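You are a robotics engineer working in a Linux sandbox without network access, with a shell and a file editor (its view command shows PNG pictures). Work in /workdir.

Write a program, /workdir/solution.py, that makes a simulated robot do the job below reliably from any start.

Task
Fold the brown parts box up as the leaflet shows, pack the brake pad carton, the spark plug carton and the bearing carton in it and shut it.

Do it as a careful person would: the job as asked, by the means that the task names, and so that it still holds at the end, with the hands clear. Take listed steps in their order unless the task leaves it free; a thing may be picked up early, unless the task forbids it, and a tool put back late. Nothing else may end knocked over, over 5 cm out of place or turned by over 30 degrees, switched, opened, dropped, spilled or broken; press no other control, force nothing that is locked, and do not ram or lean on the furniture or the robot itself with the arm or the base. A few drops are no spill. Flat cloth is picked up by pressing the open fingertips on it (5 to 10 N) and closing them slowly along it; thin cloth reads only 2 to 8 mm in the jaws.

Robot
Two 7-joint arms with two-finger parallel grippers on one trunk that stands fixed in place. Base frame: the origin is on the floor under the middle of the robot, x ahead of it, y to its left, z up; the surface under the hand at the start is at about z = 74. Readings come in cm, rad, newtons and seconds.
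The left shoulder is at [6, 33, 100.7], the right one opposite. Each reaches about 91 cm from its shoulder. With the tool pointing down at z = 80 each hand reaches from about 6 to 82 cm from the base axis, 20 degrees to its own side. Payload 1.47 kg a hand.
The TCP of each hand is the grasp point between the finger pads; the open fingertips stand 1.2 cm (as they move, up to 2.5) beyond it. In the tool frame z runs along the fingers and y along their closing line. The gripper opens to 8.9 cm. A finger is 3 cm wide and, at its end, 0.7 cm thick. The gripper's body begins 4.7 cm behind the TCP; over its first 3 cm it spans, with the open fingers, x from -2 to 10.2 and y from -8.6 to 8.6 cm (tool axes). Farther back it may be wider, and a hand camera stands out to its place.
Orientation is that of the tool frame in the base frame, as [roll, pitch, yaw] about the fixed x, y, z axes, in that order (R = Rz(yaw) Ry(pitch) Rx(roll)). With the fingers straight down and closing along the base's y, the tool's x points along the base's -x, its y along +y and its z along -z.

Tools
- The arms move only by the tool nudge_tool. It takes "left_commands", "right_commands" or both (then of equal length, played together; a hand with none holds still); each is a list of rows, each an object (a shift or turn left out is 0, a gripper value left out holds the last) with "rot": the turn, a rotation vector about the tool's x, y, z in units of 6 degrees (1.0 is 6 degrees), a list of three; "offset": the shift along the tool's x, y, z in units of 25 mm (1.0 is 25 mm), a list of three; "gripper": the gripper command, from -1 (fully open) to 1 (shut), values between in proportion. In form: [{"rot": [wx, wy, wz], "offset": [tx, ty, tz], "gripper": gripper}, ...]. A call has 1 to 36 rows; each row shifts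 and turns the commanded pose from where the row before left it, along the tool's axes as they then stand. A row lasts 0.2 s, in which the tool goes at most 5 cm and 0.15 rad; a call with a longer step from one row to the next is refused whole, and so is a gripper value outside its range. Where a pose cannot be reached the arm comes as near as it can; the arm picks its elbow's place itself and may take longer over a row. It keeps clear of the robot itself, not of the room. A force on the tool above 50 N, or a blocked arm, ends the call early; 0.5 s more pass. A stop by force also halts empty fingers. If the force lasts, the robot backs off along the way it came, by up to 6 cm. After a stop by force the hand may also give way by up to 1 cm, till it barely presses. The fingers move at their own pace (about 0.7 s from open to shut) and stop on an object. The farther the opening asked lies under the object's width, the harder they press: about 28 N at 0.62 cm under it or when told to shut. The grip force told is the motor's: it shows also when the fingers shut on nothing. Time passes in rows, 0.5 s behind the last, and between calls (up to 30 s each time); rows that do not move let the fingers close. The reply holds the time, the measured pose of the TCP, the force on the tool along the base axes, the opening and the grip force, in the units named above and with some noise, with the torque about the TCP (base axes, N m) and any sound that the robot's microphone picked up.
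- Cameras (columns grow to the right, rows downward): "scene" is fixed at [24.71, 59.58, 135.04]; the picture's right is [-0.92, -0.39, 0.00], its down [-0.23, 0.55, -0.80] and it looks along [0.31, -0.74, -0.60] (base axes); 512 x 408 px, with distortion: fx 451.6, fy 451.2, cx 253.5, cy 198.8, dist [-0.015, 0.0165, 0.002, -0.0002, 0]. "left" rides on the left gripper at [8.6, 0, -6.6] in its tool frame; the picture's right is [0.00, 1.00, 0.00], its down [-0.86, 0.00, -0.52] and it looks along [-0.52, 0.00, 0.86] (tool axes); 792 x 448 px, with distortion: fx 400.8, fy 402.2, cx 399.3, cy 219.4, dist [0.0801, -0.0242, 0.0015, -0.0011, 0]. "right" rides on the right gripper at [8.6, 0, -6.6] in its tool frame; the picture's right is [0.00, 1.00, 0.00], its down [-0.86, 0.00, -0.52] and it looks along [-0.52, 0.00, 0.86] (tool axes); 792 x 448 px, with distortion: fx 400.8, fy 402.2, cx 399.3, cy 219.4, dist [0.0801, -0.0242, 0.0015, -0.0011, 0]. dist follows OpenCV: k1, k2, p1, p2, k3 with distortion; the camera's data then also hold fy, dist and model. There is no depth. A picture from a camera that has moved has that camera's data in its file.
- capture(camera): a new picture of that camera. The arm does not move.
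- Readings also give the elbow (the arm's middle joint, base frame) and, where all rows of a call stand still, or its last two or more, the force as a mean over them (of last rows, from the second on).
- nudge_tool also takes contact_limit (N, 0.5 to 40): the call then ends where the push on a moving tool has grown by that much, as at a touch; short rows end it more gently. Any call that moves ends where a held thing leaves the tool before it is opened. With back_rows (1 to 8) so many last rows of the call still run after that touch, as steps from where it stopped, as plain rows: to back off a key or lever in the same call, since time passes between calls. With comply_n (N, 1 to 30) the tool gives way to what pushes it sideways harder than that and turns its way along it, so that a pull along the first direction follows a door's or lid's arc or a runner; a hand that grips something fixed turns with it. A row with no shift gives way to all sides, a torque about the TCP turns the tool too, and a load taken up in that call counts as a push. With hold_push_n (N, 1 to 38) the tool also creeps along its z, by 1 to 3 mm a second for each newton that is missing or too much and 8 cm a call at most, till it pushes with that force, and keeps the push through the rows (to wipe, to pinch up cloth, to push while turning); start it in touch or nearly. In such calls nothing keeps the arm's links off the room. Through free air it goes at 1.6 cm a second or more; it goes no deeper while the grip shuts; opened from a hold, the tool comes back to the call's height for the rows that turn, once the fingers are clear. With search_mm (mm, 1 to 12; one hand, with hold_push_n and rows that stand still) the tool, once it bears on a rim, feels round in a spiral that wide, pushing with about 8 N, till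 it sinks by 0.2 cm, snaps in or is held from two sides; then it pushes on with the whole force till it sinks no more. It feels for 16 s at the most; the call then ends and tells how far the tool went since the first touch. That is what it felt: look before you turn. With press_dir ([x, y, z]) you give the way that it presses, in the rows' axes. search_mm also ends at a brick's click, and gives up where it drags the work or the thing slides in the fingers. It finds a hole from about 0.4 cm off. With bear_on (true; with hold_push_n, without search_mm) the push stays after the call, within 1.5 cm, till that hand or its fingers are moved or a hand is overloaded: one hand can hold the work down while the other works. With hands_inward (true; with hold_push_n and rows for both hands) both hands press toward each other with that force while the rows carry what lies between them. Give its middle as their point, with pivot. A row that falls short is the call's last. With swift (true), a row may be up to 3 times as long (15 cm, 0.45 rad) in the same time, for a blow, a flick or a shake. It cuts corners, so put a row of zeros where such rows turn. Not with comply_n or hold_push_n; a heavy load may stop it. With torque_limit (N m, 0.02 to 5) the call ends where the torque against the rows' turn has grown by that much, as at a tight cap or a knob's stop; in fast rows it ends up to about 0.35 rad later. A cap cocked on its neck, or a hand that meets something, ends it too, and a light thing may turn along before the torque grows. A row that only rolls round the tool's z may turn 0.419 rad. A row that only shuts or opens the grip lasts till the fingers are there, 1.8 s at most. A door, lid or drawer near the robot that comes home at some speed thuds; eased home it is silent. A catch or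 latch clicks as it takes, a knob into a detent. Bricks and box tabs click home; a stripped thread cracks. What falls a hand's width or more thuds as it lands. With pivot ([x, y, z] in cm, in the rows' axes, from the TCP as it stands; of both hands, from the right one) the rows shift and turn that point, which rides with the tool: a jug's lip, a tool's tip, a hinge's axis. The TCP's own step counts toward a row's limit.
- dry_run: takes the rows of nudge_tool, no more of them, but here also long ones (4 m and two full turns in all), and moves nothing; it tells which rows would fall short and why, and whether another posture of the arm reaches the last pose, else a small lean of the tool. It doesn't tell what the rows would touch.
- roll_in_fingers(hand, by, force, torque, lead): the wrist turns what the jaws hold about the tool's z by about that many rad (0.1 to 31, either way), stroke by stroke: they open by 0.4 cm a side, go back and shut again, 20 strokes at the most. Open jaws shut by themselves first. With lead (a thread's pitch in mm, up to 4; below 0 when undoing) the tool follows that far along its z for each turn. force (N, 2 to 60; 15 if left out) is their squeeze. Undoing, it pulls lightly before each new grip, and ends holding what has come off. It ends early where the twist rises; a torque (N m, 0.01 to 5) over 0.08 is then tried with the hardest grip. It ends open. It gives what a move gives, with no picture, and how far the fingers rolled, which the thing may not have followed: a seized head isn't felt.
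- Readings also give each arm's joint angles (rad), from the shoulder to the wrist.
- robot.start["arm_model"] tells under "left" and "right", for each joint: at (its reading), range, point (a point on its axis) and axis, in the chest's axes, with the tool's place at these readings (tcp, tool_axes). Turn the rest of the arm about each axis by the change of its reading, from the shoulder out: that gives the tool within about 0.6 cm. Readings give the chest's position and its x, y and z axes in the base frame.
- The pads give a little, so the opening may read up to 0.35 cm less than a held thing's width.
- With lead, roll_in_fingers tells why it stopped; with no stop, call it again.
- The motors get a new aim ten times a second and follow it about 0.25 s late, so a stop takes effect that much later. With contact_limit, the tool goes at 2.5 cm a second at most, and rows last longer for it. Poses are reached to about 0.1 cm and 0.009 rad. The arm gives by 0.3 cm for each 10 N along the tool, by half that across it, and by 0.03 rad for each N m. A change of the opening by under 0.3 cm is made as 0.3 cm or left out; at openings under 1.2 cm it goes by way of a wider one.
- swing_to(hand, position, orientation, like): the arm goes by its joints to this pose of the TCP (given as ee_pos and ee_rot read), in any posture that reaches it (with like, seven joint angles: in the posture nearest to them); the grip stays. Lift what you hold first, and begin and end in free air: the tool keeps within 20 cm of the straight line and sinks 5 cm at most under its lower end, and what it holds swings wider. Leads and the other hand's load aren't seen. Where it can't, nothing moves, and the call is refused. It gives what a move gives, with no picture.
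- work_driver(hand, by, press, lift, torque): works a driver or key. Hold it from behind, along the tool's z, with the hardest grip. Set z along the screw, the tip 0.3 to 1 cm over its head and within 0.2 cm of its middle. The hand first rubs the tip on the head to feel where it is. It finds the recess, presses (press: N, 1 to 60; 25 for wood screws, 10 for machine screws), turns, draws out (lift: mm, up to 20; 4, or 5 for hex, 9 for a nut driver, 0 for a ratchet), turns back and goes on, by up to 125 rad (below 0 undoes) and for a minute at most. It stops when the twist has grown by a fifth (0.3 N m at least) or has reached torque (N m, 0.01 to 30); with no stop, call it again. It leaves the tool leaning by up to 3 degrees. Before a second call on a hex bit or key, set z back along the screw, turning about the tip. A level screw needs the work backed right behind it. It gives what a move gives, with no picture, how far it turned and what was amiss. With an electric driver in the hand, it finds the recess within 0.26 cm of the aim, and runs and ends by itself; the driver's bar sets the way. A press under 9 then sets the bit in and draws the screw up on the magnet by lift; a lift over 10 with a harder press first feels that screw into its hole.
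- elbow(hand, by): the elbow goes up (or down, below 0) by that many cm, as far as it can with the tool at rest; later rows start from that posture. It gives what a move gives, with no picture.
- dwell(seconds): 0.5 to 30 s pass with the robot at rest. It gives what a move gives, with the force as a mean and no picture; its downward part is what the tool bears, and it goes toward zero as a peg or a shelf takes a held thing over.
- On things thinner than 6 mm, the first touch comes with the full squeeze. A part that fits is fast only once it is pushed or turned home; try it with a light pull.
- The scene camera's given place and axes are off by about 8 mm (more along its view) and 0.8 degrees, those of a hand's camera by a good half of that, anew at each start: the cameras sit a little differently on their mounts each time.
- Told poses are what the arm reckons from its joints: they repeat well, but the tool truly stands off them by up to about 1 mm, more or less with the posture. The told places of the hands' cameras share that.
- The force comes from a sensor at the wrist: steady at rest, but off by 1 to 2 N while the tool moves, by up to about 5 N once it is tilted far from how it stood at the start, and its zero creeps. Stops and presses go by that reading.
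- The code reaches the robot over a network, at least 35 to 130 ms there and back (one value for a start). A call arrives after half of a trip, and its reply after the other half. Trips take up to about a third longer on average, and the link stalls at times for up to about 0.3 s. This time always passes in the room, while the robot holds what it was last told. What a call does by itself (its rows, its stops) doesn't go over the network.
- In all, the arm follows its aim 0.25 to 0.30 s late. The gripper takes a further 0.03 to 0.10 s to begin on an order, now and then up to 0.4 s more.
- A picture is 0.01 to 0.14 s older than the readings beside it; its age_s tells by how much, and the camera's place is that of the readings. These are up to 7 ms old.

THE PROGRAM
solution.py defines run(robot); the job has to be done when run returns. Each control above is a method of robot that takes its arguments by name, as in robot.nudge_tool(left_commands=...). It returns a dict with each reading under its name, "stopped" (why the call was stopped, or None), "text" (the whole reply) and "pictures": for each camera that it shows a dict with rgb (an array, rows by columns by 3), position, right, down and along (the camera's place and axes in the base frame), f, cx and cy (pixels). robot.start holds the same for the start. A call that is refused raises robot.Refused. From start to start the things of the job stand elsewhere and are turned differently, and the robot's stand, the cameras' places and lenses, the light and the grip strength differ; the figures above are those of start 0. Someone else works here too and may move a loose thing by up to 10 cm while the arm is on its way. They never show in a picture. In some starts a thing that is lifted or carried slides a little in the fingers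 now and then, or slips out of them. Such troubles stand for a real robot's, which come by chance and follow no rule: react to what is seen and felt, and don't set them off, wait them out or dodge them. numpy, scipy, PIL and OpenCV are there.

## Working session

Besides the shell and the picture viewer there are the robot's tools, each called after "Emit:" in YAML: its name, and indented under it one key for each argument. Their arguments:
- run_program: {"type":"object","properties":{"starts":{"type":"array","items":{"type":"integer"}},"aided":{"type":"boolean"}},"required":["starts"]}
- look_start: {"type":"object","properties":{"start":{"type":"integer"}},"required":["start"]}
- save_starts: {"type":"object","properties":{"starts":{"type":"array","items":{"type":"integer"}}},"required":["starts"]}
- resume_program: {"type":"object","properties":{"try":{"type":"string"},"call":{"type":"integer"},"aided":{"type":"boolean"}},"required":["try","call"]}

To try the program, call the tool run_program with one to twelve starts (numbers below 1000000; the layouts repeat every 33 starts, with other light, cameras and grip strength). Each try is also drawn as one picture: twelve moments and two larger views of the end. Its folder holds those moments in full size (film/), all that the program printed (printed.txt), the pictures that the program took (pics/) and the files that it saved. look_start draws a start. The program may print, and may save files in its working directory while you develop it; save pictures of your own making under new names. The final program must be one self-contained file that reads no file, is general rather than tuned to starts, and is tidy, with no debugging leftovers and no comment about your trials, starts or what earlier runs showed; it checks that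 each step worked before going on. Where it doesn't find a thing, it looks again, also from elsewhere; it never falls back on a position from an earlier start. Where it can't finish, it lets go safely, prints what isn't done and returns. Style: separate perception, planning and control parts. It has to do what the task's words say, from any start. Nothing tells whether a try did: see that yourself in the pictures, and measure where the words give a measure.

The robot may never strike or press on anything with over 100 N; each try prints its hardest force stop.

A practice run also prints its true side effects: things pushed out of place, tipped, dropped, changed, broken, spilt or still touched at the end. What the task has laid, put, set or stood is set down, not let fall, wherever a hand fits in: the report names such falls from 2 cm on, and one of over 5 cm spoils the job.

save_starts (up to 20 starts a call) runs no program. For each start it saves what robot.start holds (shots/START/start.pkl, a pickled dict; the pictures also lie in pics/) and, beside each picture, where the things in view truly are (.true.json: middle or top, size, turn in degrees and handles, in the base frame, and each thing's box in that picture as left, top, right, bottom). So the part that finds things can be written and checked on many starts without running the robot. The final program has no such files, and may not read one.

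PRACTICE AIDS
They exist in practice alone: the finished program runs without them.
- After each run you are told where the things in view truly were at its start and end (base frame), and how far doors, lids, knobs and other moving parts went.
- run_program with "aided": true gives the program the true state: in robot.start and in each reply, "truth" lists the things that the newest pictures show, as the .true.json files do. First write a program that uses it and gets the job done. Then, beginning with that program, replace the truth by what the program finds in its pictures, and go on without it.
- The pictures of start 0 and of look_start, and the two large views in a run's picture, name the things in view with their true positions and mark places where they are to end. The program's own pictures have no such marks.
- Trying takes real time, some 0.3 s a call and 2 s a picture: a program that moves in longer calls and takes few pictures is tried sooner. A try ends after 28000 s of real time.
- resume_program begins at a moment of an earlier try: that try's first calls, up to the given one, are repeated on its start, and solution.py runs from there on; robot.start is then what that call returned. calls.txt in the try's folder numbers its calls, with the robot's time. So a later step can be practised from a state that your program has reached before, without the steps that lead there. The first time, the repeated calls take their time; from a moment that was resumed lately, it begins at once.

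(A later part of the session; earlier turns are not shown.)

```bash
cd /workdir && ls && wc -l src/* dev/*.py solution.py && cat src/a_geometry.py src/c_planning.py
```

```text
dev
pics
runs
shots
solution.py
src
start0
  123 src/a_geometry.py
   85 src/c_planning.py
  428 src/d_control.py
   23 dev/e.py
   16 dev/ik.py
  110 dev/lib0.py
  269 dev/lib1.py
   22 dev/mont.py
  107 dev/phaseA.py
   26 dev/vis.py
  743 solution.py
 1952 total
"""Folds the brown parts box from its flat blank, packs the three cartons in it and shuts it.

The file has five parts: geometry, perception, planning, control and the job itself.
Lengths are in cm, angles in degrees and forces in N.
"""
import re
from collections import namedtuple

import cv2
import numpy as np
from scipy.optimize import least_squares, minimize
from scipy.spatial.transform import Rotation

# ======================================================================================
# Geometry
# ======================================================================================

# A hand, and the side of the box that is nearest to it, goes by the sign of its y.
LEFT, RIGHT = 1, -1
HANDS = (LEFT, RIGHT)
NAME = {LEFT: 'left', RIGHT: 'right'}
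FRONT, BACK = -1, 1
EX, EY, EZ = np.eye(3)
TABLE_Z = 74.0
OPEN = 8.89

Pose = namedtuple('Pose', 'position axes opening', defaults=(None,))


class Setback(Exception):
    """A step did not go as planned."""


def vec(*values):
    return np.array(values, float)


def unit(v):
    return np.asarray(v, float) / np.linalg.norm(v)


def cos(degrees):
    return np.cos(np.radians(degrees))


def sin(degrees):
    return np.sin(np.radians(degrees))


def wrap(angle, period=360):
    return (angle + period / 2) % period - period / 2


def sweep(start, end, step):
    """Evenly spaced values from start to end, both included, at most a step apart."""
    return np.linspace(start, end, int(abs(end - start) / step) + 2)


def turn(axis, degrees):
    return Rotation.from_rotvec(unit(axis) * np.radians(degrees)).as_matrix()


def attitude(azimuth, toward=EX, lean=0):
    """Axes of a tool that points down, its camera at the azimuth and its wrist leaning."""
    return turn(np.cross(EZ, toward), lean) @ turn(EZ, azimuth) @ np.diag([1.0, -1.0, -1.0])


def between_tips(opening=0.0):
    """The point between the fingertips in the tool frame; they swing forward as they shut."""
    return vec(0, 0, np.sqrt(5.5 ** 2 - (opening / 2 - 0.9) ** 2) - 3.004)


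def pad_tip(axes, direction, opening):
    """The end of the pad, in the tool frame, of the finger that lies toward the direction."""
    return between_tips(opening) + np.sign(axes[:, 1] @ direction) * opening / 2 * EY


class Frame:
    """A frame on the table top."""

    def __init__(self, x, y, yaw):
        self.x, self.y, self.yaw = x, y, yaw
        self.origin = vec(x, y, TABLE_Z)
        self.axes = turn(EZ, yaw)

    def world(self, points):
        return self.origin + np.asarray(points, float) @ self.axes.T

    def local(self, points):
        return (np.asarray(points, float) - self.origin) @ self.axes

    def blend(self, other, share):
        return Frame(*(vec(self.x, self.y, self.yaw) * (1 - share)
                       + vec(other.x, other.y, other.yaw) * share))

    def pose(self, place, axes, opening, tool_point):
        """The pose that puts a point of the tool at a place, both given in this frame."""
        return Pose(self.world(place - axes @ tool_point), self.axes @ axes, opening)

    def tips_at(self, place, axes, opening=0.0):
        return self.pose(place, axes, opening, between_tips(opening))

    def pad_at(self, place, axes, direction, opening=OPEN):
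        return self.pose(place, axes, opening, pad_tip(axes, direction, opening))


TABLE = Frame(0, 0, 0)

# The box has its frame in the middle of its floor: x from the front wall to the lid, y to
# the left. Its creases lie in the middle of the card.
CARD = 0.28
CREASE_Z = CARD / 2
FLOOR_X, FLOOR_Y = 7.15, 9.15
WALL, LID, LID_Y, TUCK = 4.35, 13.3, 8.7, 3.5
EAR_X = 6.83
BACK_CREASE = vec(FLOOR_X, 0, CREASE_Z)

Carton = namedtuple('Carton', 'name length width height place azimuth')
CARTONS = (
    Carton('brake pad carton', 8.5, 5.2, 2.6, (0.2, -4.3), 0),
    Carton('spark plug carton', 8.8, 2.4, 2.4, (0.2, 1.4), 0),
    Carton('bearing carton', 4.8, 4.8, 2.0, (0.2, 5.45), 90),
)


# ======================================================================================
# Planning
# ======================================================================================

REACH = 69.5
WRIST = 27.0
STIFF_ALONG, STIFF_ACROSS = 28.0, 14.0


def shoulder(hand):
    return vec(6, 33 * hand, 100.7)


def stretch(hand, pose):
    """How far the wrist is from the shoulder in this pose."""
    return np.linalg.norm(pose.position - WRIST * pose.axes[:, 2] - shoulder(hand))


def subdivide(start, path, step, turn_step=0.14):
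    """Cuts a path into pieces that fit one row each."""
    pieces = []
    for end in path:
        shift = end.position - start.position
        rotation = Rotation.from_matrix(start.axes.T @ end.axes).as_rotvec()
        count = int(max(np.linalg.norm(shift) / step, np.linalg.norm(rotation) / turn_step) - 1e-6) + 1
        for share in np.arange(1, count + 1) / count:
            axes = start.axes @ Rotation.from_rotvec(rotation * share).as_matrix()
            pieces.append(Pose(start.position + shift * share, axes, end.opening))
        start = end
    return pieces


def azimuth_and_tilt(hand, axes):
    """Splits the tool's axes; the azimuth is told within the range that the wrist can turn."""
    normal = np.cross(EZ, -axes[:, 2])
    size = np.linalg.norm(normal)
    tilt = normal / max(size, 1e-9) * np.arctan2(size, -axes[2, 2])
    x, y, _ = Rotation.from_rotvec(-tilt).apply(axes[:, 0])
    middle = -35 * hand
    return middle + wrap(np.degrees(np.arctan2(y, x)) - middle), tilt


def route(hand, start, goal, height):
    """A way up to the height above the table, across and down to the goal."""
    azimuth0, tilt0 = azimuth_and_tilt(hand, start.axes)
    azimuth1, tilt1 = azimuth_and_tilt(hand, goal.axes)
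    first, last = (np.maximum(p.position, (-np.inf, -np.inf, TABLE_Z + height)) for p in (start, goal))
    swing = np.radians(abs(azimuth1 - azimuth0)) + np.linalg.norm(tilt1 - tilt0)
    count = int(max(np.linalg.norm(last - first) / 4.0, swing / 0.135)) + 1
    way = [Pose(first, start.axes)] if first[2] > start.position[2] else []
    for share in np.arange(1, count + 1) / count:
        axes = (Rotation.from_rotvec(tilt0 + (tilt1 - tilt0) * share).as_matrix()
                @ attitude(azimuth0 + (azimuth1 - azimuth0) * share))
        way.append(Pose(first + (last - first) * share, axes, goal.opening))
    return way + ([goal] if last[2] > goal.position[2] else [])


def lookout(box, hand):
    """Where a free hand waits: beside the box and above it, with all of it in view."""
    return box.pose(vec(4, 14 * hand, 22), attitude(90 * hand), OPEN, np.zeros(3))


def workplace(table_edge):
    """The box is folded square to the robot, its front wall hanging over the table's edge."""
    return Frame(table_edge + np.interp(table_edge, (30, 40), (10.5, 8.2)), 0, 0)


def first_side(box):
    """The side wall that is the easier to reach where the blank lies."""
    def effort(hand):
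        return stretch(hand, box.pad_at(vec(0, 13 * hand, 2), attitude(0, hand * EY, 35), hand * EY))
    return min(HANDS, key=effort)


def tray_grip(box, hand, tilt, opening=None):
    """The grip on a side wall when the tray is rolled up about its back crease."""
    roll = turn(EY, tilt)
    place = BACK_CREASE + roll @ (vec(1.5, FLOOR_Y * hand, 2.9) - BACK_CREASE)
    return box.pose(place, roll @ attitude(0, -EX, 50), opening, np.zeros(3))


def farthest_roll(box, hand):
    return max(a for a in range(0, 91, 2) if a == 0 or stretch(hand, tray_grip(box, hand, a)) < REACH + 0.5)
```

```bash
cd /workdir && cat src/d_control.py
```

```text
# ======================================================================================
# Control
# ======================================================================================

class Arms:
    """Moves the hands through absolute poses and keeps the latest readings."""

    MAX_ROWS = 36

    def __init__(self, robot):
        self.robot = robot
        self.reading = robot.start
        self.aim = {hand: self.pose(hand) for hand in HANDS}
        self.pressing = set()
        self.clicks = 0

    def pose(self, hand):
        angles = self.reading[NAME[hand] + '_ee_rot']
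        return Pose(np.array(self.reading[NAME[hand] + '_ee_pos']),
                    Rotation.from_euler('xyz', angles).as_matrix())

    def point(self, hand, tool_point):
        pose = self.pose(hand)
        return pose.position + pose.axes @ tool_point

    def force(self, hand):
        return np.array(self.reading[NAME[hand] + '_ft_force'])

    def opening(self, hand):
        return self.reading[NAME[hand] + '_opening']

    def move(self, hand, path, step=4.0, rest=0, carrying=False, **options):
        """Runs through the poses and rests some rows; tells whether a touch ended it early."""
        todo = subdivide(self.aim[hand], path + path[-1:] * rest, step)
        while todo:
            batch = todo[:self.MAX_ROWS]
            rows = [self.row(a, b) for a, b in zip([self.aim[hand]] + batch, batch)]
            self.reading = self.robot.nudge_tool(**{NAME[hand] + '_commands': rows}, **options)
            text = self.reading['text']
            self.clicks += text.count('click')
            if not self.reading['stopped']:
                self.aim[hand], todo = batch[-1], todo[len(batch):]
                continue
            self.aim[hand] = self.pose(hand)
            if 'left the tool' not in text:
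                if 'contact_limit' in options:
                    return True
                raise Setback('the %s hand was stopped' % NAME[hand])
            if carrying:
                raise Setback('it slipped out of the %s hand' % NAME[hand])
            row = re.search(r'in row (\d+)', text)
            done = int(row.group(1)) - 1 if row else len(batch) - 1
            todo = subdivide(self.aim[hand], todo[done:], step)
        return False

    @staticmethod
    def row(start, end):
        rotation = Rotation.from_matrix(start.axes.T @ end.axes).as_rotvec()
        row = {'offset': list((end.position - start.position) @ start.axes / 2.5),
               'rot': list(np.degrees(rotation) / 6)}
        if end.opening is not None:
            row['gripper'] = float(np.clip(1 - 2 * end.opening / OPEN, -1, 1))
        return row

    def travel(self, hand, goal, height, **options):
        """Goes up to the height above the table, over to the goal and down to it."""
        self.ease_off(hand)
        self.move(hand, route(hand, self.aim[hand], goal, height), rest=2, **options)
        self.aim[hand] = self.pose(hand)
        if np.linalg.norm(self.aim[hand].position - goal.position) > 1.0:
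            raise Setback('the %s hand fell short of its goal' % NAME[hand])

    def shift(self, hand, offset, step=1.5, **options):
        aim = self.aim[hand]
        return self.move(hand, [Pose(aim.position + offset, aim.axes)], step, **options)

    def grip(self, hand, opening, rest=0):
        self.move(hand, [self.aim[hand]._replace(opening=opening)], rest=rest)
        return self.opening(hand)

    def press_direction(self, hand):
        """Down and a little toward the shoulder: the way in which the tip does not skid."""
        to_shoulder = (shoulder(hand) - self.aim[hand].position) * (1, 1, 0)
        return unit(0.45 * unit(to_shoulder) - EZ)

    def press(self, hand, force):
        aim = self.aim[hand]._replace(opening=None)
        self.pressing.add(hand)
        self.move(hand, [aim], rest=10, hold_push_n=force, bear_on=True,
                  press_dir=list(self.press_direction(hand) @ aim.axes))

    def ease_off(self, hand):
        if hand in self.pressing:
            self.pressing.remove(hand)
            self.aim[hand] = self.pose(hand)
            self.shift(hand, 0.4 * EZ - 2.0 * self.press_direction(hand), step=0.7, rest=2)
            self.aim[hand] = self.pose(hand)


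# ---- Holding the box ----

HOLD_FORCE = 38


def hold_down(arms, box, hand, x, height=10):
    """Presses the card on the table with the shut fingers, leaving room for the other hand."""
    arms.travel(hand, box.tips_at(vec(x, 3.3 * hand, 0.9), attitude(0, hand * EY, 20)), height)
    arms.press(hand, HOLD_FORCE)


def check_pinch(opening, thickness, what):
    if not thickness - 0.22 < opening < thickness + 0.3:
        raise Setback('%s is not between the fingers' % what)


def side_grip(box, hand, x, opening=None):
    return box.pose(vec(x, FLOOR_Y * hand, 1.6), attitude(0), opening, np.zeros(3))


def pinch_side(arms, box, hand, x):
    """Takes the side wall next to the hand between the fingers, which stands it upright."""
    arms.travel(hand, side_grip(box, hand, x, 5.0), 10)
    check_pinch(arms.grip(hand, 0, rest=1), CARD, 'the side wall')


def drag(arms, box, hand, goal):
    pinch_side(arms, box, hand, 0)
    steps = int(max(np.linalg.norm(goal.origin - box.origin) / 1.5, abs(goal.yaw - box.yaw) / 3)) + 1
    arms.move(hand, [side_grip(box.blend(goal, k / steps), hand, 0) for k in range(1, steps + 1)], rest=2)
    arms.grip(hand, 5.0)


# ---- Folding a panel that lies flat on the table ----

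class FlatPanel:
    """Folds a side wall or a lid wing with the outer finger of the hand on that side."""

    def __init__(self, arms, box, hand, x, crease_y, width):
        self.arms, self.box, self.hand, self.width = arms, box, hand, width
        self.out = hand * EY
        self.crease = vec(x, crease_y * hand, 0)

    def finger(self, out, z, lean=3, opening=OPEN):
        place = self.crease + out * self.out + z * EZ
        return self.box.pad_at(place, attitude(0, self.out, lean), self.out, opening)

    def felt(self):
        """Where the end of the pad is, as the distance out from the crease and the height."""
        tip = pad_tip(attitude(0), self.out, self.arms.opening(self.hand))
        place = self.box.local(self.arms.point(self.hand, tip)) - self.crease
        return place @ self.out, place[2]

    def prise(self, push, top):
        """Pushes the pad against the cut edge and lifts it by friction till it stays ajar."""
        arms, hand, width = self.arms, self.hand, self.width
        arms.travel(hand, self.finger(width + 0.7, 0.6), 10)
        zero = arms.force(hand)

        def load():
            force = (arms.force(hand) - zero) @ self.box.axes
            return force @ self.out, force[2]

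        for z in np.arange(0.05, -0.9, -0.12):
            arms.move(hand, [self.finger(width + 0.7, z)], 0.15, rest=2)
            if load()[1] > 1.0:
                break
        z += load()[1] / STIFF_ALONG - 0.08
        out = width - 0.8 * push / STIFF_ACROSS
        for _ in range(4):
            arms.move(hand, [self.finger(out, z)], 0.25, rest=2)
            if load()[0] > push - 1.2:
                break
            out -= (push - load()[0]) / STIFF_ACROSS
        edge = self.felt()[0]
        preload = edge - out
        arms.move(hand, [self.finger(edge - width * (1 - cos(a)) - preload * np.interp(a, (30, 60), (1, 0.8)),
                                     z + 0.96 * width * sin(a))
                         for a in sweep(0, top, 4.5)[1:]], rest=2)
        held = load()[0] > push / 3
        way_down = [self.finger(edge * cos(a) + 0.3, z + edge * sin(a) - 0.2) for a in np.linspace(top - 8, 20, 3)]
        arms.move(hand, way_down + [self.finger(width + 1.2, 1.5)], 1.0)
        return held

    def push_over(self):
        """Gets under the raised panel and pushes it far past upright, as card springs back."""
        def behind(a):
            return self.finger(3.2 * cos(a), CREASE_Z + 3.2 * sin(a),
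                               np.interp(a, (90, 150), (35, 10)), np.interp(a, (60, 110), (OPEN, 4)))

        under = [self.finger(self.width + 0.9, 0.4, 25), self.finger(self.width - 0.8, 0.45, 25),
                 self.finger(self.width - 1.4, 1.0, 35)]
        self.arms.move(self.hand, under + [behind(a) for a in sweep(40, 170, 10)], 0.6, rest=5)
        self.arms.move(self.hand, [behind(a) for a in sweep(155, 70, 17)], 1.0)

    def curl_over(self, angle):
        """Carries the edge of a short, stiff panel round on the pad and then presses it flat."""
        width, lap = self.width, 0.9

        def on_edge(a, preload):
            return self.finger(width * cos(a) + CREASE_Z * sin(a) - preload, CREASE_Z + width * sin(a) - lap)

        def behind(a):
            return self.finger((width - lap) * cos(a), CREASE_Z + (width - lap) * sin(a),
                               np.interp(a, (90, 150), (3, 8)), np.interp(a, (90, 130), (OPEN, 5)))

        rise = [on_edge(angle, -1.2)] + [on_edge(a, 0.9) for a in np.arange(angle, 85, 6)] + [behind(90)]
        self.arms.move(self.hand, rise, 0.4, rest=2)
        self.arms.move(self.hand, [behind(a) for a in sweep(100, 185, 10)], 0.6, rest=5)
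        self.arms.move(self.hand, [behind(a) for a in sweep(175, 45, 22)] + [self.finger(width + 0.5, width + 1)], 1.0)


# ---- Ears and front wall ----

def fold_ear(arms, box, hand, end):
    """Sweeps an ear inward. A back ear is then clamped flat on its side wall, so that it
    springs back to square; a front ear stays short of square, to lean on the front wall."""
    axes = attitude(0)

    def behind(a):
        along = vec(end * cos(a), -hand * sin(a), 0)
        across = vec(-end * sin(a), -hand * cos(a), 0)
        stand_off = CREASE_Z + 1.45 * abs(sin(a)) + 1.3 * max(0, cos(a))
        place = vec(EAR_X * end, 9.2 * hand, 2.2) + 3.6 * along - stand_off * across
        return box.pad_at(place, axes, -hand * EY, np.interp(a, (10, 70), (0, 5)))

    arms.travel(hand, behind(-55), 9.5)
    if end == FRONT:
        arms.move(hand, [behind(a) for a in sweep(-40, 152, 15)], 1.2, rest=2)
        arms.move(hand, [behind(a) for a in sweep(135, 75, 20)], 1.5)
        return
    clamp = [box.tips_at(vec(2.6, (9.3 - w / 2) * hand, 2.2), axes, w) for w in (3.2, 2.4, 1.6)]
    arms.move(hand, [behind(a) for a in sweep(-40, 135, 15)], 1.2)
    arms.move(hand, clamp + [box.tips_at(vec(2.6, 8.85 * hand, 2.2), axes)], 0.4, rest=5)
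    clamped = arms.opening(hand)
    arms.move(hand, [box.tips_at(vec(2.6, 8.5 * hand, z), axes, 2.5) for z in (2.2, 6.0)], 0.8)
    if not 0.6 < clamped < 1.6:
        raise Setback('the back ear was not clamped')


def raise_front_wall(arms, box, hand):
    """Lifts the front wall from below, where it overhangs the table, and creases it upright."""
    def finger(x, z):
        return box.pad_at(vec(x, 2.5 * hand, z), attitude(90 * hand, -EX, 35), -EX, 4.6)

    def behind(a):
        return finger(-FLOOR_X - 7.6 * cos(a), CREASE_Z + 7.6 * sin(a))

    arms.travel(hand, finger(-18, 1.5), 10)
    arms.move(hand, [finger(-17.6, -1.6), finger(-15.2, -1.6)] + [behind(a) for a in sweep(0, 90, 11)], 1.0, rest=2)
    arms.move(hand, [behind(a) for a in (70, 55, 40)] + [finger(-16.5, 8)], 1.5)


def roll_wall_top(arms, box, hand):
    """One finger stands the front wall up and rolls its top over the ears, while the other
    finger keeps the side wall upright, so that its ear lies low enough. It stays there."""
    opening = 6.0
    corner = between_tips(opening) + vec(1.43, hand * opening / 2, 0)

    def finger(x, z, other_y, pitch, lean=28):
        axes = turn(EY, -pitch) @ turn(EZ, -10 * hand) @ attitude(0, hand * EY, lean)
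        y = hand * (other_y + opening * axes[1, 1])
        return box.pose(vec(x, y, z), axes, opening, corner)

    def over(a, other_y):
        return finger(-7.1 + 2.6 * sin(a) - CREASE_Z * cos(a), 4.44 + 2.6 * cos(a) + CREASE_Z * sin(a),
                      other_y, 18 - a / 5)

    def down(a):
        return finger(-6.43 + 2.2 * cos(a) + CREASE_Z * sin(a), 4.44 - 2.2 * sin(a) + CREASE_Z * cos(a),
                      9.35, -a / 2)

    arms.travel(hand, finger(-17, 2.8, 11, 0, 5), 11)
    arms.move(hand, [finger(-15.8, 3.2, 11, 0, 5), finger(-13.5, 5, 11, 3, 12), finger(-10.3, 6.6, 11, 10, 22),
                     over(0, 11), over(20, 11)], 0.8, rest=2)
    arms.move(hand, [over(25, 9.3)], 0.5, rest=2)
    arms.move(hand, [over(a, 9.3) for a in range(35, 91, 11)] + [down(a) for a in (10, 20, 30)], 0.5, rest=2)


def astride_front_wall(box, hand, z, opening):
    return box.pad_at(vec(-7.45, 3 * hand, z), attitude(90 * hand), -EX, opening)


def take_over_inner_wall(arms, box, hand):
    """Comes down astride the front wall, the inner finger on the rolled-over inner wall."""
    arms.travel(hand, astride_front_wall(box, hand, 6, 3.6), 11)
    arms.move(hand, [astride_front_wall(box, hand, 3, 3.6)], 0.5, rest=2)


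def lock_inner_wall(arms, box, hand):
    """Squeezes the inner wall down against the front wall and presses its tabs home."""
    for z, opening in ((2.2, 3.2), (1.5, 2.9), (0.8, 2.9), (0.7, 2.3), (0.7, 1.6), (0.7, 0.3)):
        arms.move(hand, [astride_front_wall(box, hand, z, opening)], 0.5, rest=3)
    arms.grip(hand, 4.0)
    press_wall_top(arms, box, hand)


def press_wall_top(arms, box, hand):
    def tips(z):
        return box.tips_at(vec(-6.65, 3 * hand, z), attitude(90 * hand))

    arms.shift(hand, 6.5 * EZ)
    arms.travel(hand, tips(5.3), 9)
    arms.move(hand, [tips(4.15)], 0.25, rest=3)
    arms.move(hand, [tips(6.0)], 0.6)


# ---- Back wall, flap and lid ----

def raise_back_wall(arms, box, hand):
    """Creases the back wall by rolling the tray up onto it, while the lid is held down."""
    top = farthest_roll(box, hand)
    arms.travel(hand, tray_grip(box, hand, 0, 3.5), 11)
    check_pinch(arms.grip(hand, 0, rest=1), CARD, 'the side wall')
    arms.move(hand, [tray_grip(box, hand, a) for a in sweep(5, top, 6)], rest=5)
    arms.move(hand, [tray_grip(box, hand, a) for a in sweep(top - 5, top / 2, 6)], rest=2)
    arms.grip(hand, 3.5)
    arms.shift(hand, box.axes @ turn(EY, top / 2) @ vec(0, 0, 4.5))


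def lower_tray(arms, box, hand, tilt):
    """Sets the tray down again, which lifts the lid; the hand goes on holding it."""
    arms.move(hand, [tray_grip(box, hand, a) for a in sweep(tilt, 0, 6)], rest=2)


def bend_flap(arms, box, hand, slope):
    """Pushes the lid up to where its flap can be pinched, and bends the flap by leaning it
    forward while the lid goes down again."""
    def place(a, radius):
        return BACK_CREASE + vec(radius * cos(a), 2.5 * hand, radius * sin(a))

    def push(a, gap=0.0, opening=OPEN):
        axes = (turn(EY, np.interp(a, (45, 80), (-10, 6)))
                @ attitude(-90 * hand, hand * EY, np.interp(a, (40, 70), (20, 0))))
        return box.pad_at(place(a, WALL + LID + TUCK) + gap * EX + 2.0 * axes[:, 2], axes, EX, opening)

    def pinch(a, flap):
        axes = turn(EY, 90 - a - flap) @ attitude(-90 * hand)
        return box.tips_at(place(a, WALL + LID) - 1.5 * axes[:, 2], axes)

    arms.travel(hand, push(slope, 1.2), 18)
    arms.move(hand, [push(a) for a in sweep(slope, 80, 3)], 1.0)
    arms.move(hand, [push(80, 0.2, opening) for opening in (7, 5.5, 4, 2.5, 1)] + [pinch(80, 4)], 0.5, rest=4)
    check_pinch(arms.opening(hand), CARD, 'the flap')
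    arms.move(hand, [pinch(80 - 58 * share, 4 + 116 * share) for share in sweep(0, 1, 0.05)], rest=5)
    arms.move(hand, [pinch(22 + 14 * share, 120 - 55 * share) for share in sweep(0, 1, 0.15)], rest=1)
    arms.grip(hand, 3.0)
    arms.shift(hand, -4.0 * arms.aim[hand].axes[:, 2])


class Lid:
    """Shuts the lid with one hand: the rear finger pushes the lid, the front finger the flap.
    The gap is the angle that the lid still has to go."""

    CREASE = vec(FLOOR_X - 0.05, 0, CREASE_Z + WALL)

    def __init__(self, arms, box, hand):
        self.arms, self.box, self.hand = arms, box, hand

    def rear_finger(self, place, lean=0, opening=OPEN):
        return self.box.pad_at(place + 1.5 * self.hand * EY, attitude(90 * self.hand, -EX, lean), EX, opening)

    def both_fingers(self, front, rear):
        span = rear - front
        return self.rear_finger(rear, np.degrees(np.arctan2(span[2], span[0])), min(np.linalg.norm(span), OPEN))

    def on_lid(self, gap, radius=10.3):
        return self.CREASE + turn(EY, gap) @ vec(-radius, 0, CREASE_Z)

    def on_flap(self, gap, droop):
        return self.CREASE + turn(EY, gap) @ vec(-LID, 0, 0) + turn(EY, -droop) @ vec(-2.8, 0, CREASE_Z)

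    def swing_over(self, slope):
        """Hooks the far end of the lid: the back wall rises first, then the wings go in."""
        def behind(a, gap=0.0):
            corner = BACK_CREASE + (WALL + LID) * vec(cos(a), 0, sin(a))
            return self.rear_finger(corner + vec(gap + 0.1, 0, -1.7), np.interp(a, (40, 70), (10, 0)))

        self.arms.travel(self.hand, behind(slope, 1.8), 19)
        rise = [behind(a) for a in sweep(slope, 90, 4)]
        fall = [self.rear_finger(self.on_lid(gap, np.interp(gap, (25, 80), (10.3, 11.6)))) for gap in sweep(85, 22, 4)]
        self.arms.move(self.hand, rise + fall, 1.0, rest=2)

    def back_up(self, hand):
        """Sets the other hand behind the box, which would else slide away from the flap's push."""
        def tips(x):
            return self.box.tips_at(vec(x, 0, 1.2), attitude(0, hand * EY, 25))

        self.arms.travel(hand, tips(9.8), 16)
        self.arms.move(hand, [tips(8.75)], 0.3, rest=2)

    def tuck(self):
        arms, hand = self.arms, self.hand
        lid = self.on_lid(19)
        arms.move(hand, [self.both_fingers(lid - 8.5 * EX, lid), self.both_fingers(self.on_flap(19, 30), lid)], 0.4, rest=3)
        arms.move(hand, [self.both_fingers(self.on_flap(19, droop), lid) for droop in sweep(36, 95, 5)], 0.3, rest=3)
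        guide = self.on_flap(14.5, 95)
        way_in = [self.both_fingers(self.on_flap(gap, 95), self.on_lid(gap)) for gap in (17.5, 16, 14.5)]
        way_in += [self.both_fingers(guide - (14.5 - gap) / 10 * EX, self.on_lid(gap)) for gap in sweep(13.5, 8, 1)]
        if arms.move(hand, way_in, 0.3, rest=2, contact_limit=12):
            raise Setback('the flap did not go in')
        clear = vec(-7.5, 0, 5.3)
        arms.move(hand, [self.both_fingers(clear, self.on_lid(gap)) for gap in sweep(8, -0.2, 1.5)], 0.4, rest=3)
        arms.shift(hand, 3 * EZ, 0.6)


# ---- Cartons ----

GRIP_DEPTH = 1.3


def carton_grip(frame, carton, lift, azimuth, opening=None):
    place = vec(0, 0, carton.height - GRIP_DEPTH + lift)
    return frame.pose(place, attitude(azimuth), opening, between_tips(carton.width))


def pick_up(arms, hand, carton, frame, azimuth):
    arms.travel(hand, carton_grip(frame, carton, 0, azimuth, min(carton.width + 2.4, OPEN)), 10)
    check_pinch(arms.grip(hand, carton.width - 0.8, rest=2), carton.width, 'the ' + carton.name)


def set_down(arms, hand, carton, frame, azimuth, floor, height):
    arms.travel(hand, carton_grip(frame, carton, height, azimuth), height + carton.height, carrying=True)
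    arms.move(hand, [carton_grip(frame, carton, floor + 1.2, azimuth)], 1.0, carrying=True)
    arms.move(hand, [carton_grip(frame, carton, floor - 0.15, azimuth)], 0.25, rest=2, contact_limit=4)
    arms.grip(hand, carton.width + 0.7, rest=2)
    arms.shift(hand, 6 * EZ)
```

```bash
cd /workdir && cat dev/phaseA.py dev/vis.py dev/mont.py
```

```text
import json
LOG=open('log.txt','w'); TRUTH=[]
np.set_printoptions(precision=2,suppress=True,linewidth=200)
def log(*a): print(*a,file=LOG,flush=True)
class Spy:
    def __init__(s,robot): s.r=robot; s.start=robot.start; s.Refused=robot.Refused; s.n=0; s.box=None; s.things={}; s.note(robot.start); s.shots=0
    def note(s,r):
        s.seen={t['name'].replace('brown parts box','').strip():t for t in r.get('truth') or []}; s.things.update(s.seen)
    def nudge_tool(s,**kw):
        import sys
        r=s.r.nudge_tool(**kw); s.n+=1
        h='left' if 'left_commands' in kw else 'right'
        f=sys._getframe(1); names=[]
        while f and len(names)<4: names.append('%s:%d'%(f.f_code.co_name,f.f_lineno)); f=f.f_back
        extra=[l for l in r['text'].split('\n') if not l.startswith(('t:','left_','right_','chest','left joints','right joints','stops so far'))]
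        p=np.array(r[h+'_ee_pos']); b=s.box or TABLE
        log(' ',s.n,r['t'],h[0],'<'.join(n for n in names[1:] if not n.startswith(('run','<'))),b.local(p),'F',np.round(np.array(r[h+'_ft_force'])@b.axes,1),'op',r[h+'_opening'],extra or '')
        return r
    def capture(s,camera):
        r=s.r.capture(camera=camera); s.n+=1; s.note(r); s.shots+=1
        ang={n.replace('right ','R').replace('left ','L'):t['now'] for n,t in s.seen.items() if abs(t.get('now',0))>0.6}
        b=s.seen.get('',{}); log('LOOK',s.n,camera,b.get('centre'),b.get('yaw'),b.get('tilt'),str(ang).replace("'",''))
        TRUTH.append(dict(n=s.n,camera=camera,truth=r.get('truth'),tag=getattr(s,'tag',''),pose={h:[r[h+'_ee_pos'],r[h+'_ee_rot'],r[h+'_opening']] for h in ('left','right')})); json.dump(TRUTH,open('truth.json','w'))
        return r
    def true_box(s):
        T=s.seen if all(k in s.seen for k in('left side','right side','back wall')) else s.things
        l,r,b=(np.array(T[k]['pivot']) for k in('left side','right side','back wall')); v=l-r
        yaw=np.degrees(np.arctan2(v[1],v[0]))-90; o=b-turn(EZ,yaw)@EX*7.15
        if abs(l[2]-74.1)<0.3: o=(2*(l+r)/2+o)/3
        s.box=Frame(o[0],o[1],yaw); log('BOX',o[:2],round(yaw,1)); return s.box
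EDGE={(50.7,-11):29,(48.6,14.8):29,(56.1,-3.1):29,(50.5,-0.3):29.5,(52.6,-9.4):29,(52.8,-1.6):37.5,(48.7,-8.4):34,(58.1,1.1):34.5,(56.1,3):34,(58.1,-5.7):43.5,(55.3,-9.1):38,(59.6,-5.7):38.5,(48,-3.3):29,(51,-12.4):32,(45.5,-.8):33.5,(49.9,2):29,(51.1,2.2):37.5,(47.6,-5.5):35,(45.4,-8.1):29,(57.1,-6.5):34.5}
def run(robot):
    S=Spy(robot)
    try: phase_a(S)
    except Setback as e:
        print('SETBACK',getattr(S,'tag',''),e); log('SETBACK',e); S.capture('left'); S.capture('right')
def phase_a(S):
    arms=Arms(S)
    def look(hand,tag,box=None,height=14):
        S.tag=tag; log('==',tag)
        if box: arms.travel(hand,lookout(box,hand),height)
        S.capture(NAME[hand]); return S.true_box()
    def carton(c):
        t=S.things[c.name]; return Frame(*t['centre'][:2],t['yaw'])
    def az_for(c,f,want):
        return wrap(f.yaw-want,90 if c.length==c.width else 180)+want-f.yaw
    b=S.things['']['centre']; edge=min(EDGE.items(),key=lambda kv:np.hypot(kv[0][0]-b[0],kv[0][1]-b[1]))[1]
    for hand in sorted(HANDS,key=lambda h:-h*arms.aim[h].position[1],reverse=True):
        arms.travel(hand,TABLE.pose(vec(50,20*hand,28),attitude(-90*hand,hand*EY,15),OPEN,np.zeros(3)),24)
    for hand in HANDS: look(hand,'survey1')
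    for hand in HANDS:
        arms.travel(hand,TABLE.pose(vec(45,20*hand,30),attitude(0,-EX,20),OPEN,np.zeros(3)),24); box=look(hand,'survey2')
    for hand in HANDS: box=look(hand,'flat',box)
    work=workplace(edge)
    for c in CARTONS:
        f=carton(c); hand=1 if f.y>0 else -1
        half=abs(sin(f.yaw))*c.length/2+abs(cos(f.yaw))*c.width/2
        if abs(f.y)-half<18:
            az=az_for(c,f,0); pick_up(arms,hand,c,f,az)
            set_down(arms,hand,c,Frame(f.x,hand*(20+half),f.yaw),az,0,1.3); box=look(hand,'parked',box)
    r=first_side(box); q=-r; log('FIRST',NAME[r])
    def side(hand,box):
        hold_down(arms,box,-hand,0); box=look(hand,'held',box)
        p=FlatPanel(arms,box,hand,0,FLOOR_Y,WALL); log('held',p.prise(15,48)); look(hand,'prised'); p.push_over()
        return look(hand,'side',box)
    box=side(r,box)
    arms.travel(q,lookout(box,q),14); box=look(q,'side')
    arms.travel(q,lookout(work,q),14)
    drag(arms,box,r,work); box=look(q,'dragged')
    box=side(q,box)
    for end in (BACK,FRONT): fold_ear(arms,box,q,end)
    box=look(q,'ears1',box); box=look(r,'ears1',box)
    hold_down(arms,box,q,0); box=look(r,'held')
    for end in (BACK,FRONT): fold_ear(arms,box,r,end)
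    box=look(r,'ears2',box)
    raise_front_wall(arms,box,r); box=look(r,'front',box); box=look(q,'front',box)
    pinch_side(arms,box,q,1.5); box=look(r,'pinched')
    roll_wall_top(arms,box,r); look(r,'rolled')
    arms.grip(q,4); take_over_inner_wall(arms,box,q); look(q,'astride')
    arms.shift(r,box.axes@vec(0,1.5*r,5),1.0); arms.travel(r,lookout(box,r),14); look(r,'astride')
    lock_inner_wall(arms,box,q); log('clicks',arms.clicks)
    box=look(r,'locked'); box=look(q,'locked',box)
    hold_down(arms,box,r,17.8); box=look(q,'held')
    raise_back_wall(arms,box,q); box=look(q,'reared',box,16)
    def wing(hand,box):
        p=FlatPanel(arms,box,hand,17.8,LID_Y,TUCK); arms.travel(hand,p.finger(TUCK+0.7,10),16)
        log('held',p.prise(17,55)); look(hand,'prised'); p.curl_over(max(15,S.things[NAME[hand]+' lid wing']['now']+3))
        return look(hand,'wing',box,16)
    box=wing(q,box)
    hold_down(arms,box,q,17.8,16); box=look(r,'held',box,16)
    box=wing(r,box); tilt=S.things['back wall']['now']
    arms.travel(r,tray_grip(box,r,tilt,3.5),16); check_pinch(arms.grip(r,0,rest=1),CARD,'side')
    arms.travel(q,lookout(box,q),16); lower_tray(arms,box,r,tilt); box=look(q,'lowered')
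    bend_flap(arms,box,q,S.things['back wall']['now']); box=look(q,'flap',box,19)
    arms.grip(r,3.5); box=look(r,'flap',box,16)
    for c in CARTONS:
        f=carton(c); hand=1 if f.y>0 else -1
        arms.travel(hand,TABLE.pose(vec(f.x+1,f.y,14),attitude(0),OPEN,np.zeros(3)),16); S.tag='carton'; S.capture(NAME[hand]); f=carton(c)
        az=az_for(c,f,c.azimuth*hand+box.yaw); pick_up(arms,hand,c,f,az); arms.shift(hand,3*EZ,carrying=True); S.tag='inhand'; S.capture(NAME[hand])
        box=look(-hand,'packing')
        p=box.world(vec(*c.place,0)); set_down(arms,hand,c,Frame(p[0],p[1],box.yaw),c.azimuth*hand,CARD,5.2)
        box=look(hand,'packed',box)
    lid=Lid(arms,box,RIGHT); lid.swing_over(S.things['back wall']['now']); lid.box=look(LEFT,'ajar'); lid.back_up(LEFT); look(RIGHT,'ajar')
    lid.tuck(); look(RIGHT,'shut',box); arms.shift(LEFT,1.5*EX); look(LEFT,'shut',box)
    print({n:t['now'] for n,t in S.things.items() if n in('lid','back wall','lid flap','wall top','left lid wing','right lid wing')},arms.clicks)
import numpy as np, cv2, json
def load(path):
    c=json.load(open(path.replace('.png','.json'))); c['rgb']=cv2.imread(path)[:,:,::-1].copy(); return c
def project(c,P):
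    P=np.asarray(P,float)-np.array(c['position'])
    z=P@np.array(c['along']); x=P@np.array(c['right'])/z; y=P@np.array(c['down'])/z
    k1,k2,p1,p2,k3=c['dist']; r2=x*x+y*y; k=1+k1*r2+k2*r2*r2+k3*r2**3
    u=x*k+2*p1*x*y+p2*(r2+2*x*x); v=y*k+p1*(r2+2*y*y)+2*p2*x*y
    bad=(z<=0)|(r2>2.0)
    return np.stack([np.where(bad,-1e4,c['f']*u+c['cx']),np.where(bad,-1e4,c['fy']*v+c['cy'])],-1)
def rect(c,o,yaw,xr,yr,z,s=40):
    X,Y=np.meshgrid(np.arange(xr[1],xr[0],-1/s),np.arange(yr[1],yr[0],-1/s),indexing='ij')
    a=np.radians(yaw)
    P=np.stack([o[0]+X*np.cos(a)-Y*np.sin(a),o[1]+X*np.sin(a)+Y*np.cos(a),np.full_like(X,z)],-1)
    uv=project(c,P).astype(np.float32)
    return cv2.remap(c['rgb'],uv[...,0],uv[...,1],cv2.INTER_CUBIC)
def grid(im,xr,yr,s):
    im=im.copy()
    for x in range(int(np.ceil(xr[0])),int(xr[1])+1):
        r=int(round((xr[1]-x)*s)); 
        for y in range(int(np.ceil(yr[0])),int(yr[1])+1):
            cc=int(round((yr[1]-y)*s)); cv2.circle(im,(cc,r),1,(0,0,255),-1)
        cv2.putText(im,str(x),(0,r+4),0,0.4,(255,255,255),1)
    for y in range(int(np.ceil(yr[0])),int(yr[1])+1):
        cv2.putText(im,str(y),(int((yr[1]-y)*s)-5,12),0,0.4,(255,255,255),1)
    return im
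import sys,glob
from PIL import Image, ImageDraw
# usage: mont.py run cols idx...  (idx into sorted pic list without 000; or 'all')
run=sorted(glob.glob('/workdir/runs/%s*'%sys.argv[1]))[-1] if sys.argv[1]!='last' else sorted(glob.glob('/workdir/runs/*'))[-1]
fs=[f for f in sorted(glob.glob(run+'/pics/*.png'),key=lambda f:int(f.split('/')[-1].split('_')[0])) if '/000_' not in f]
cols=int(sys.argv[2])
if len(sys.argv)>3:
    sel=[]
    for a in sys.argv[3:]:
        if ':' in a: sel+=fs[slice(*[int(x) if x else None for x in a.split(':')])]
        else: sel.append(fs[int(a)])
    fs=sel
rows=(len(fs)+cols-1)//cols
sc=min(1,1800/(792*cols)) if cols>1 else 1.6
w,h=int(792*sc),int(448*sc)
W=Image.new('RGB',(w*cols,h*rows))
for i,f in enumerate(fs):
    m=Image.open(f)
    m=m.rotate(180).resize((w,h),Image.LANCZOS) if 'scene' not in f else m.resize((int(h*512/408),h),Image.LANCZOS)
    ImageDraw.Draw(m).text((2,2),f.split('/')[-1],fill=(255,255,0))
    W.paste(m,(w*(i%cols),h*(i//cols)))
W.save('/tmp/m.png'); print(run,len(fs))
```

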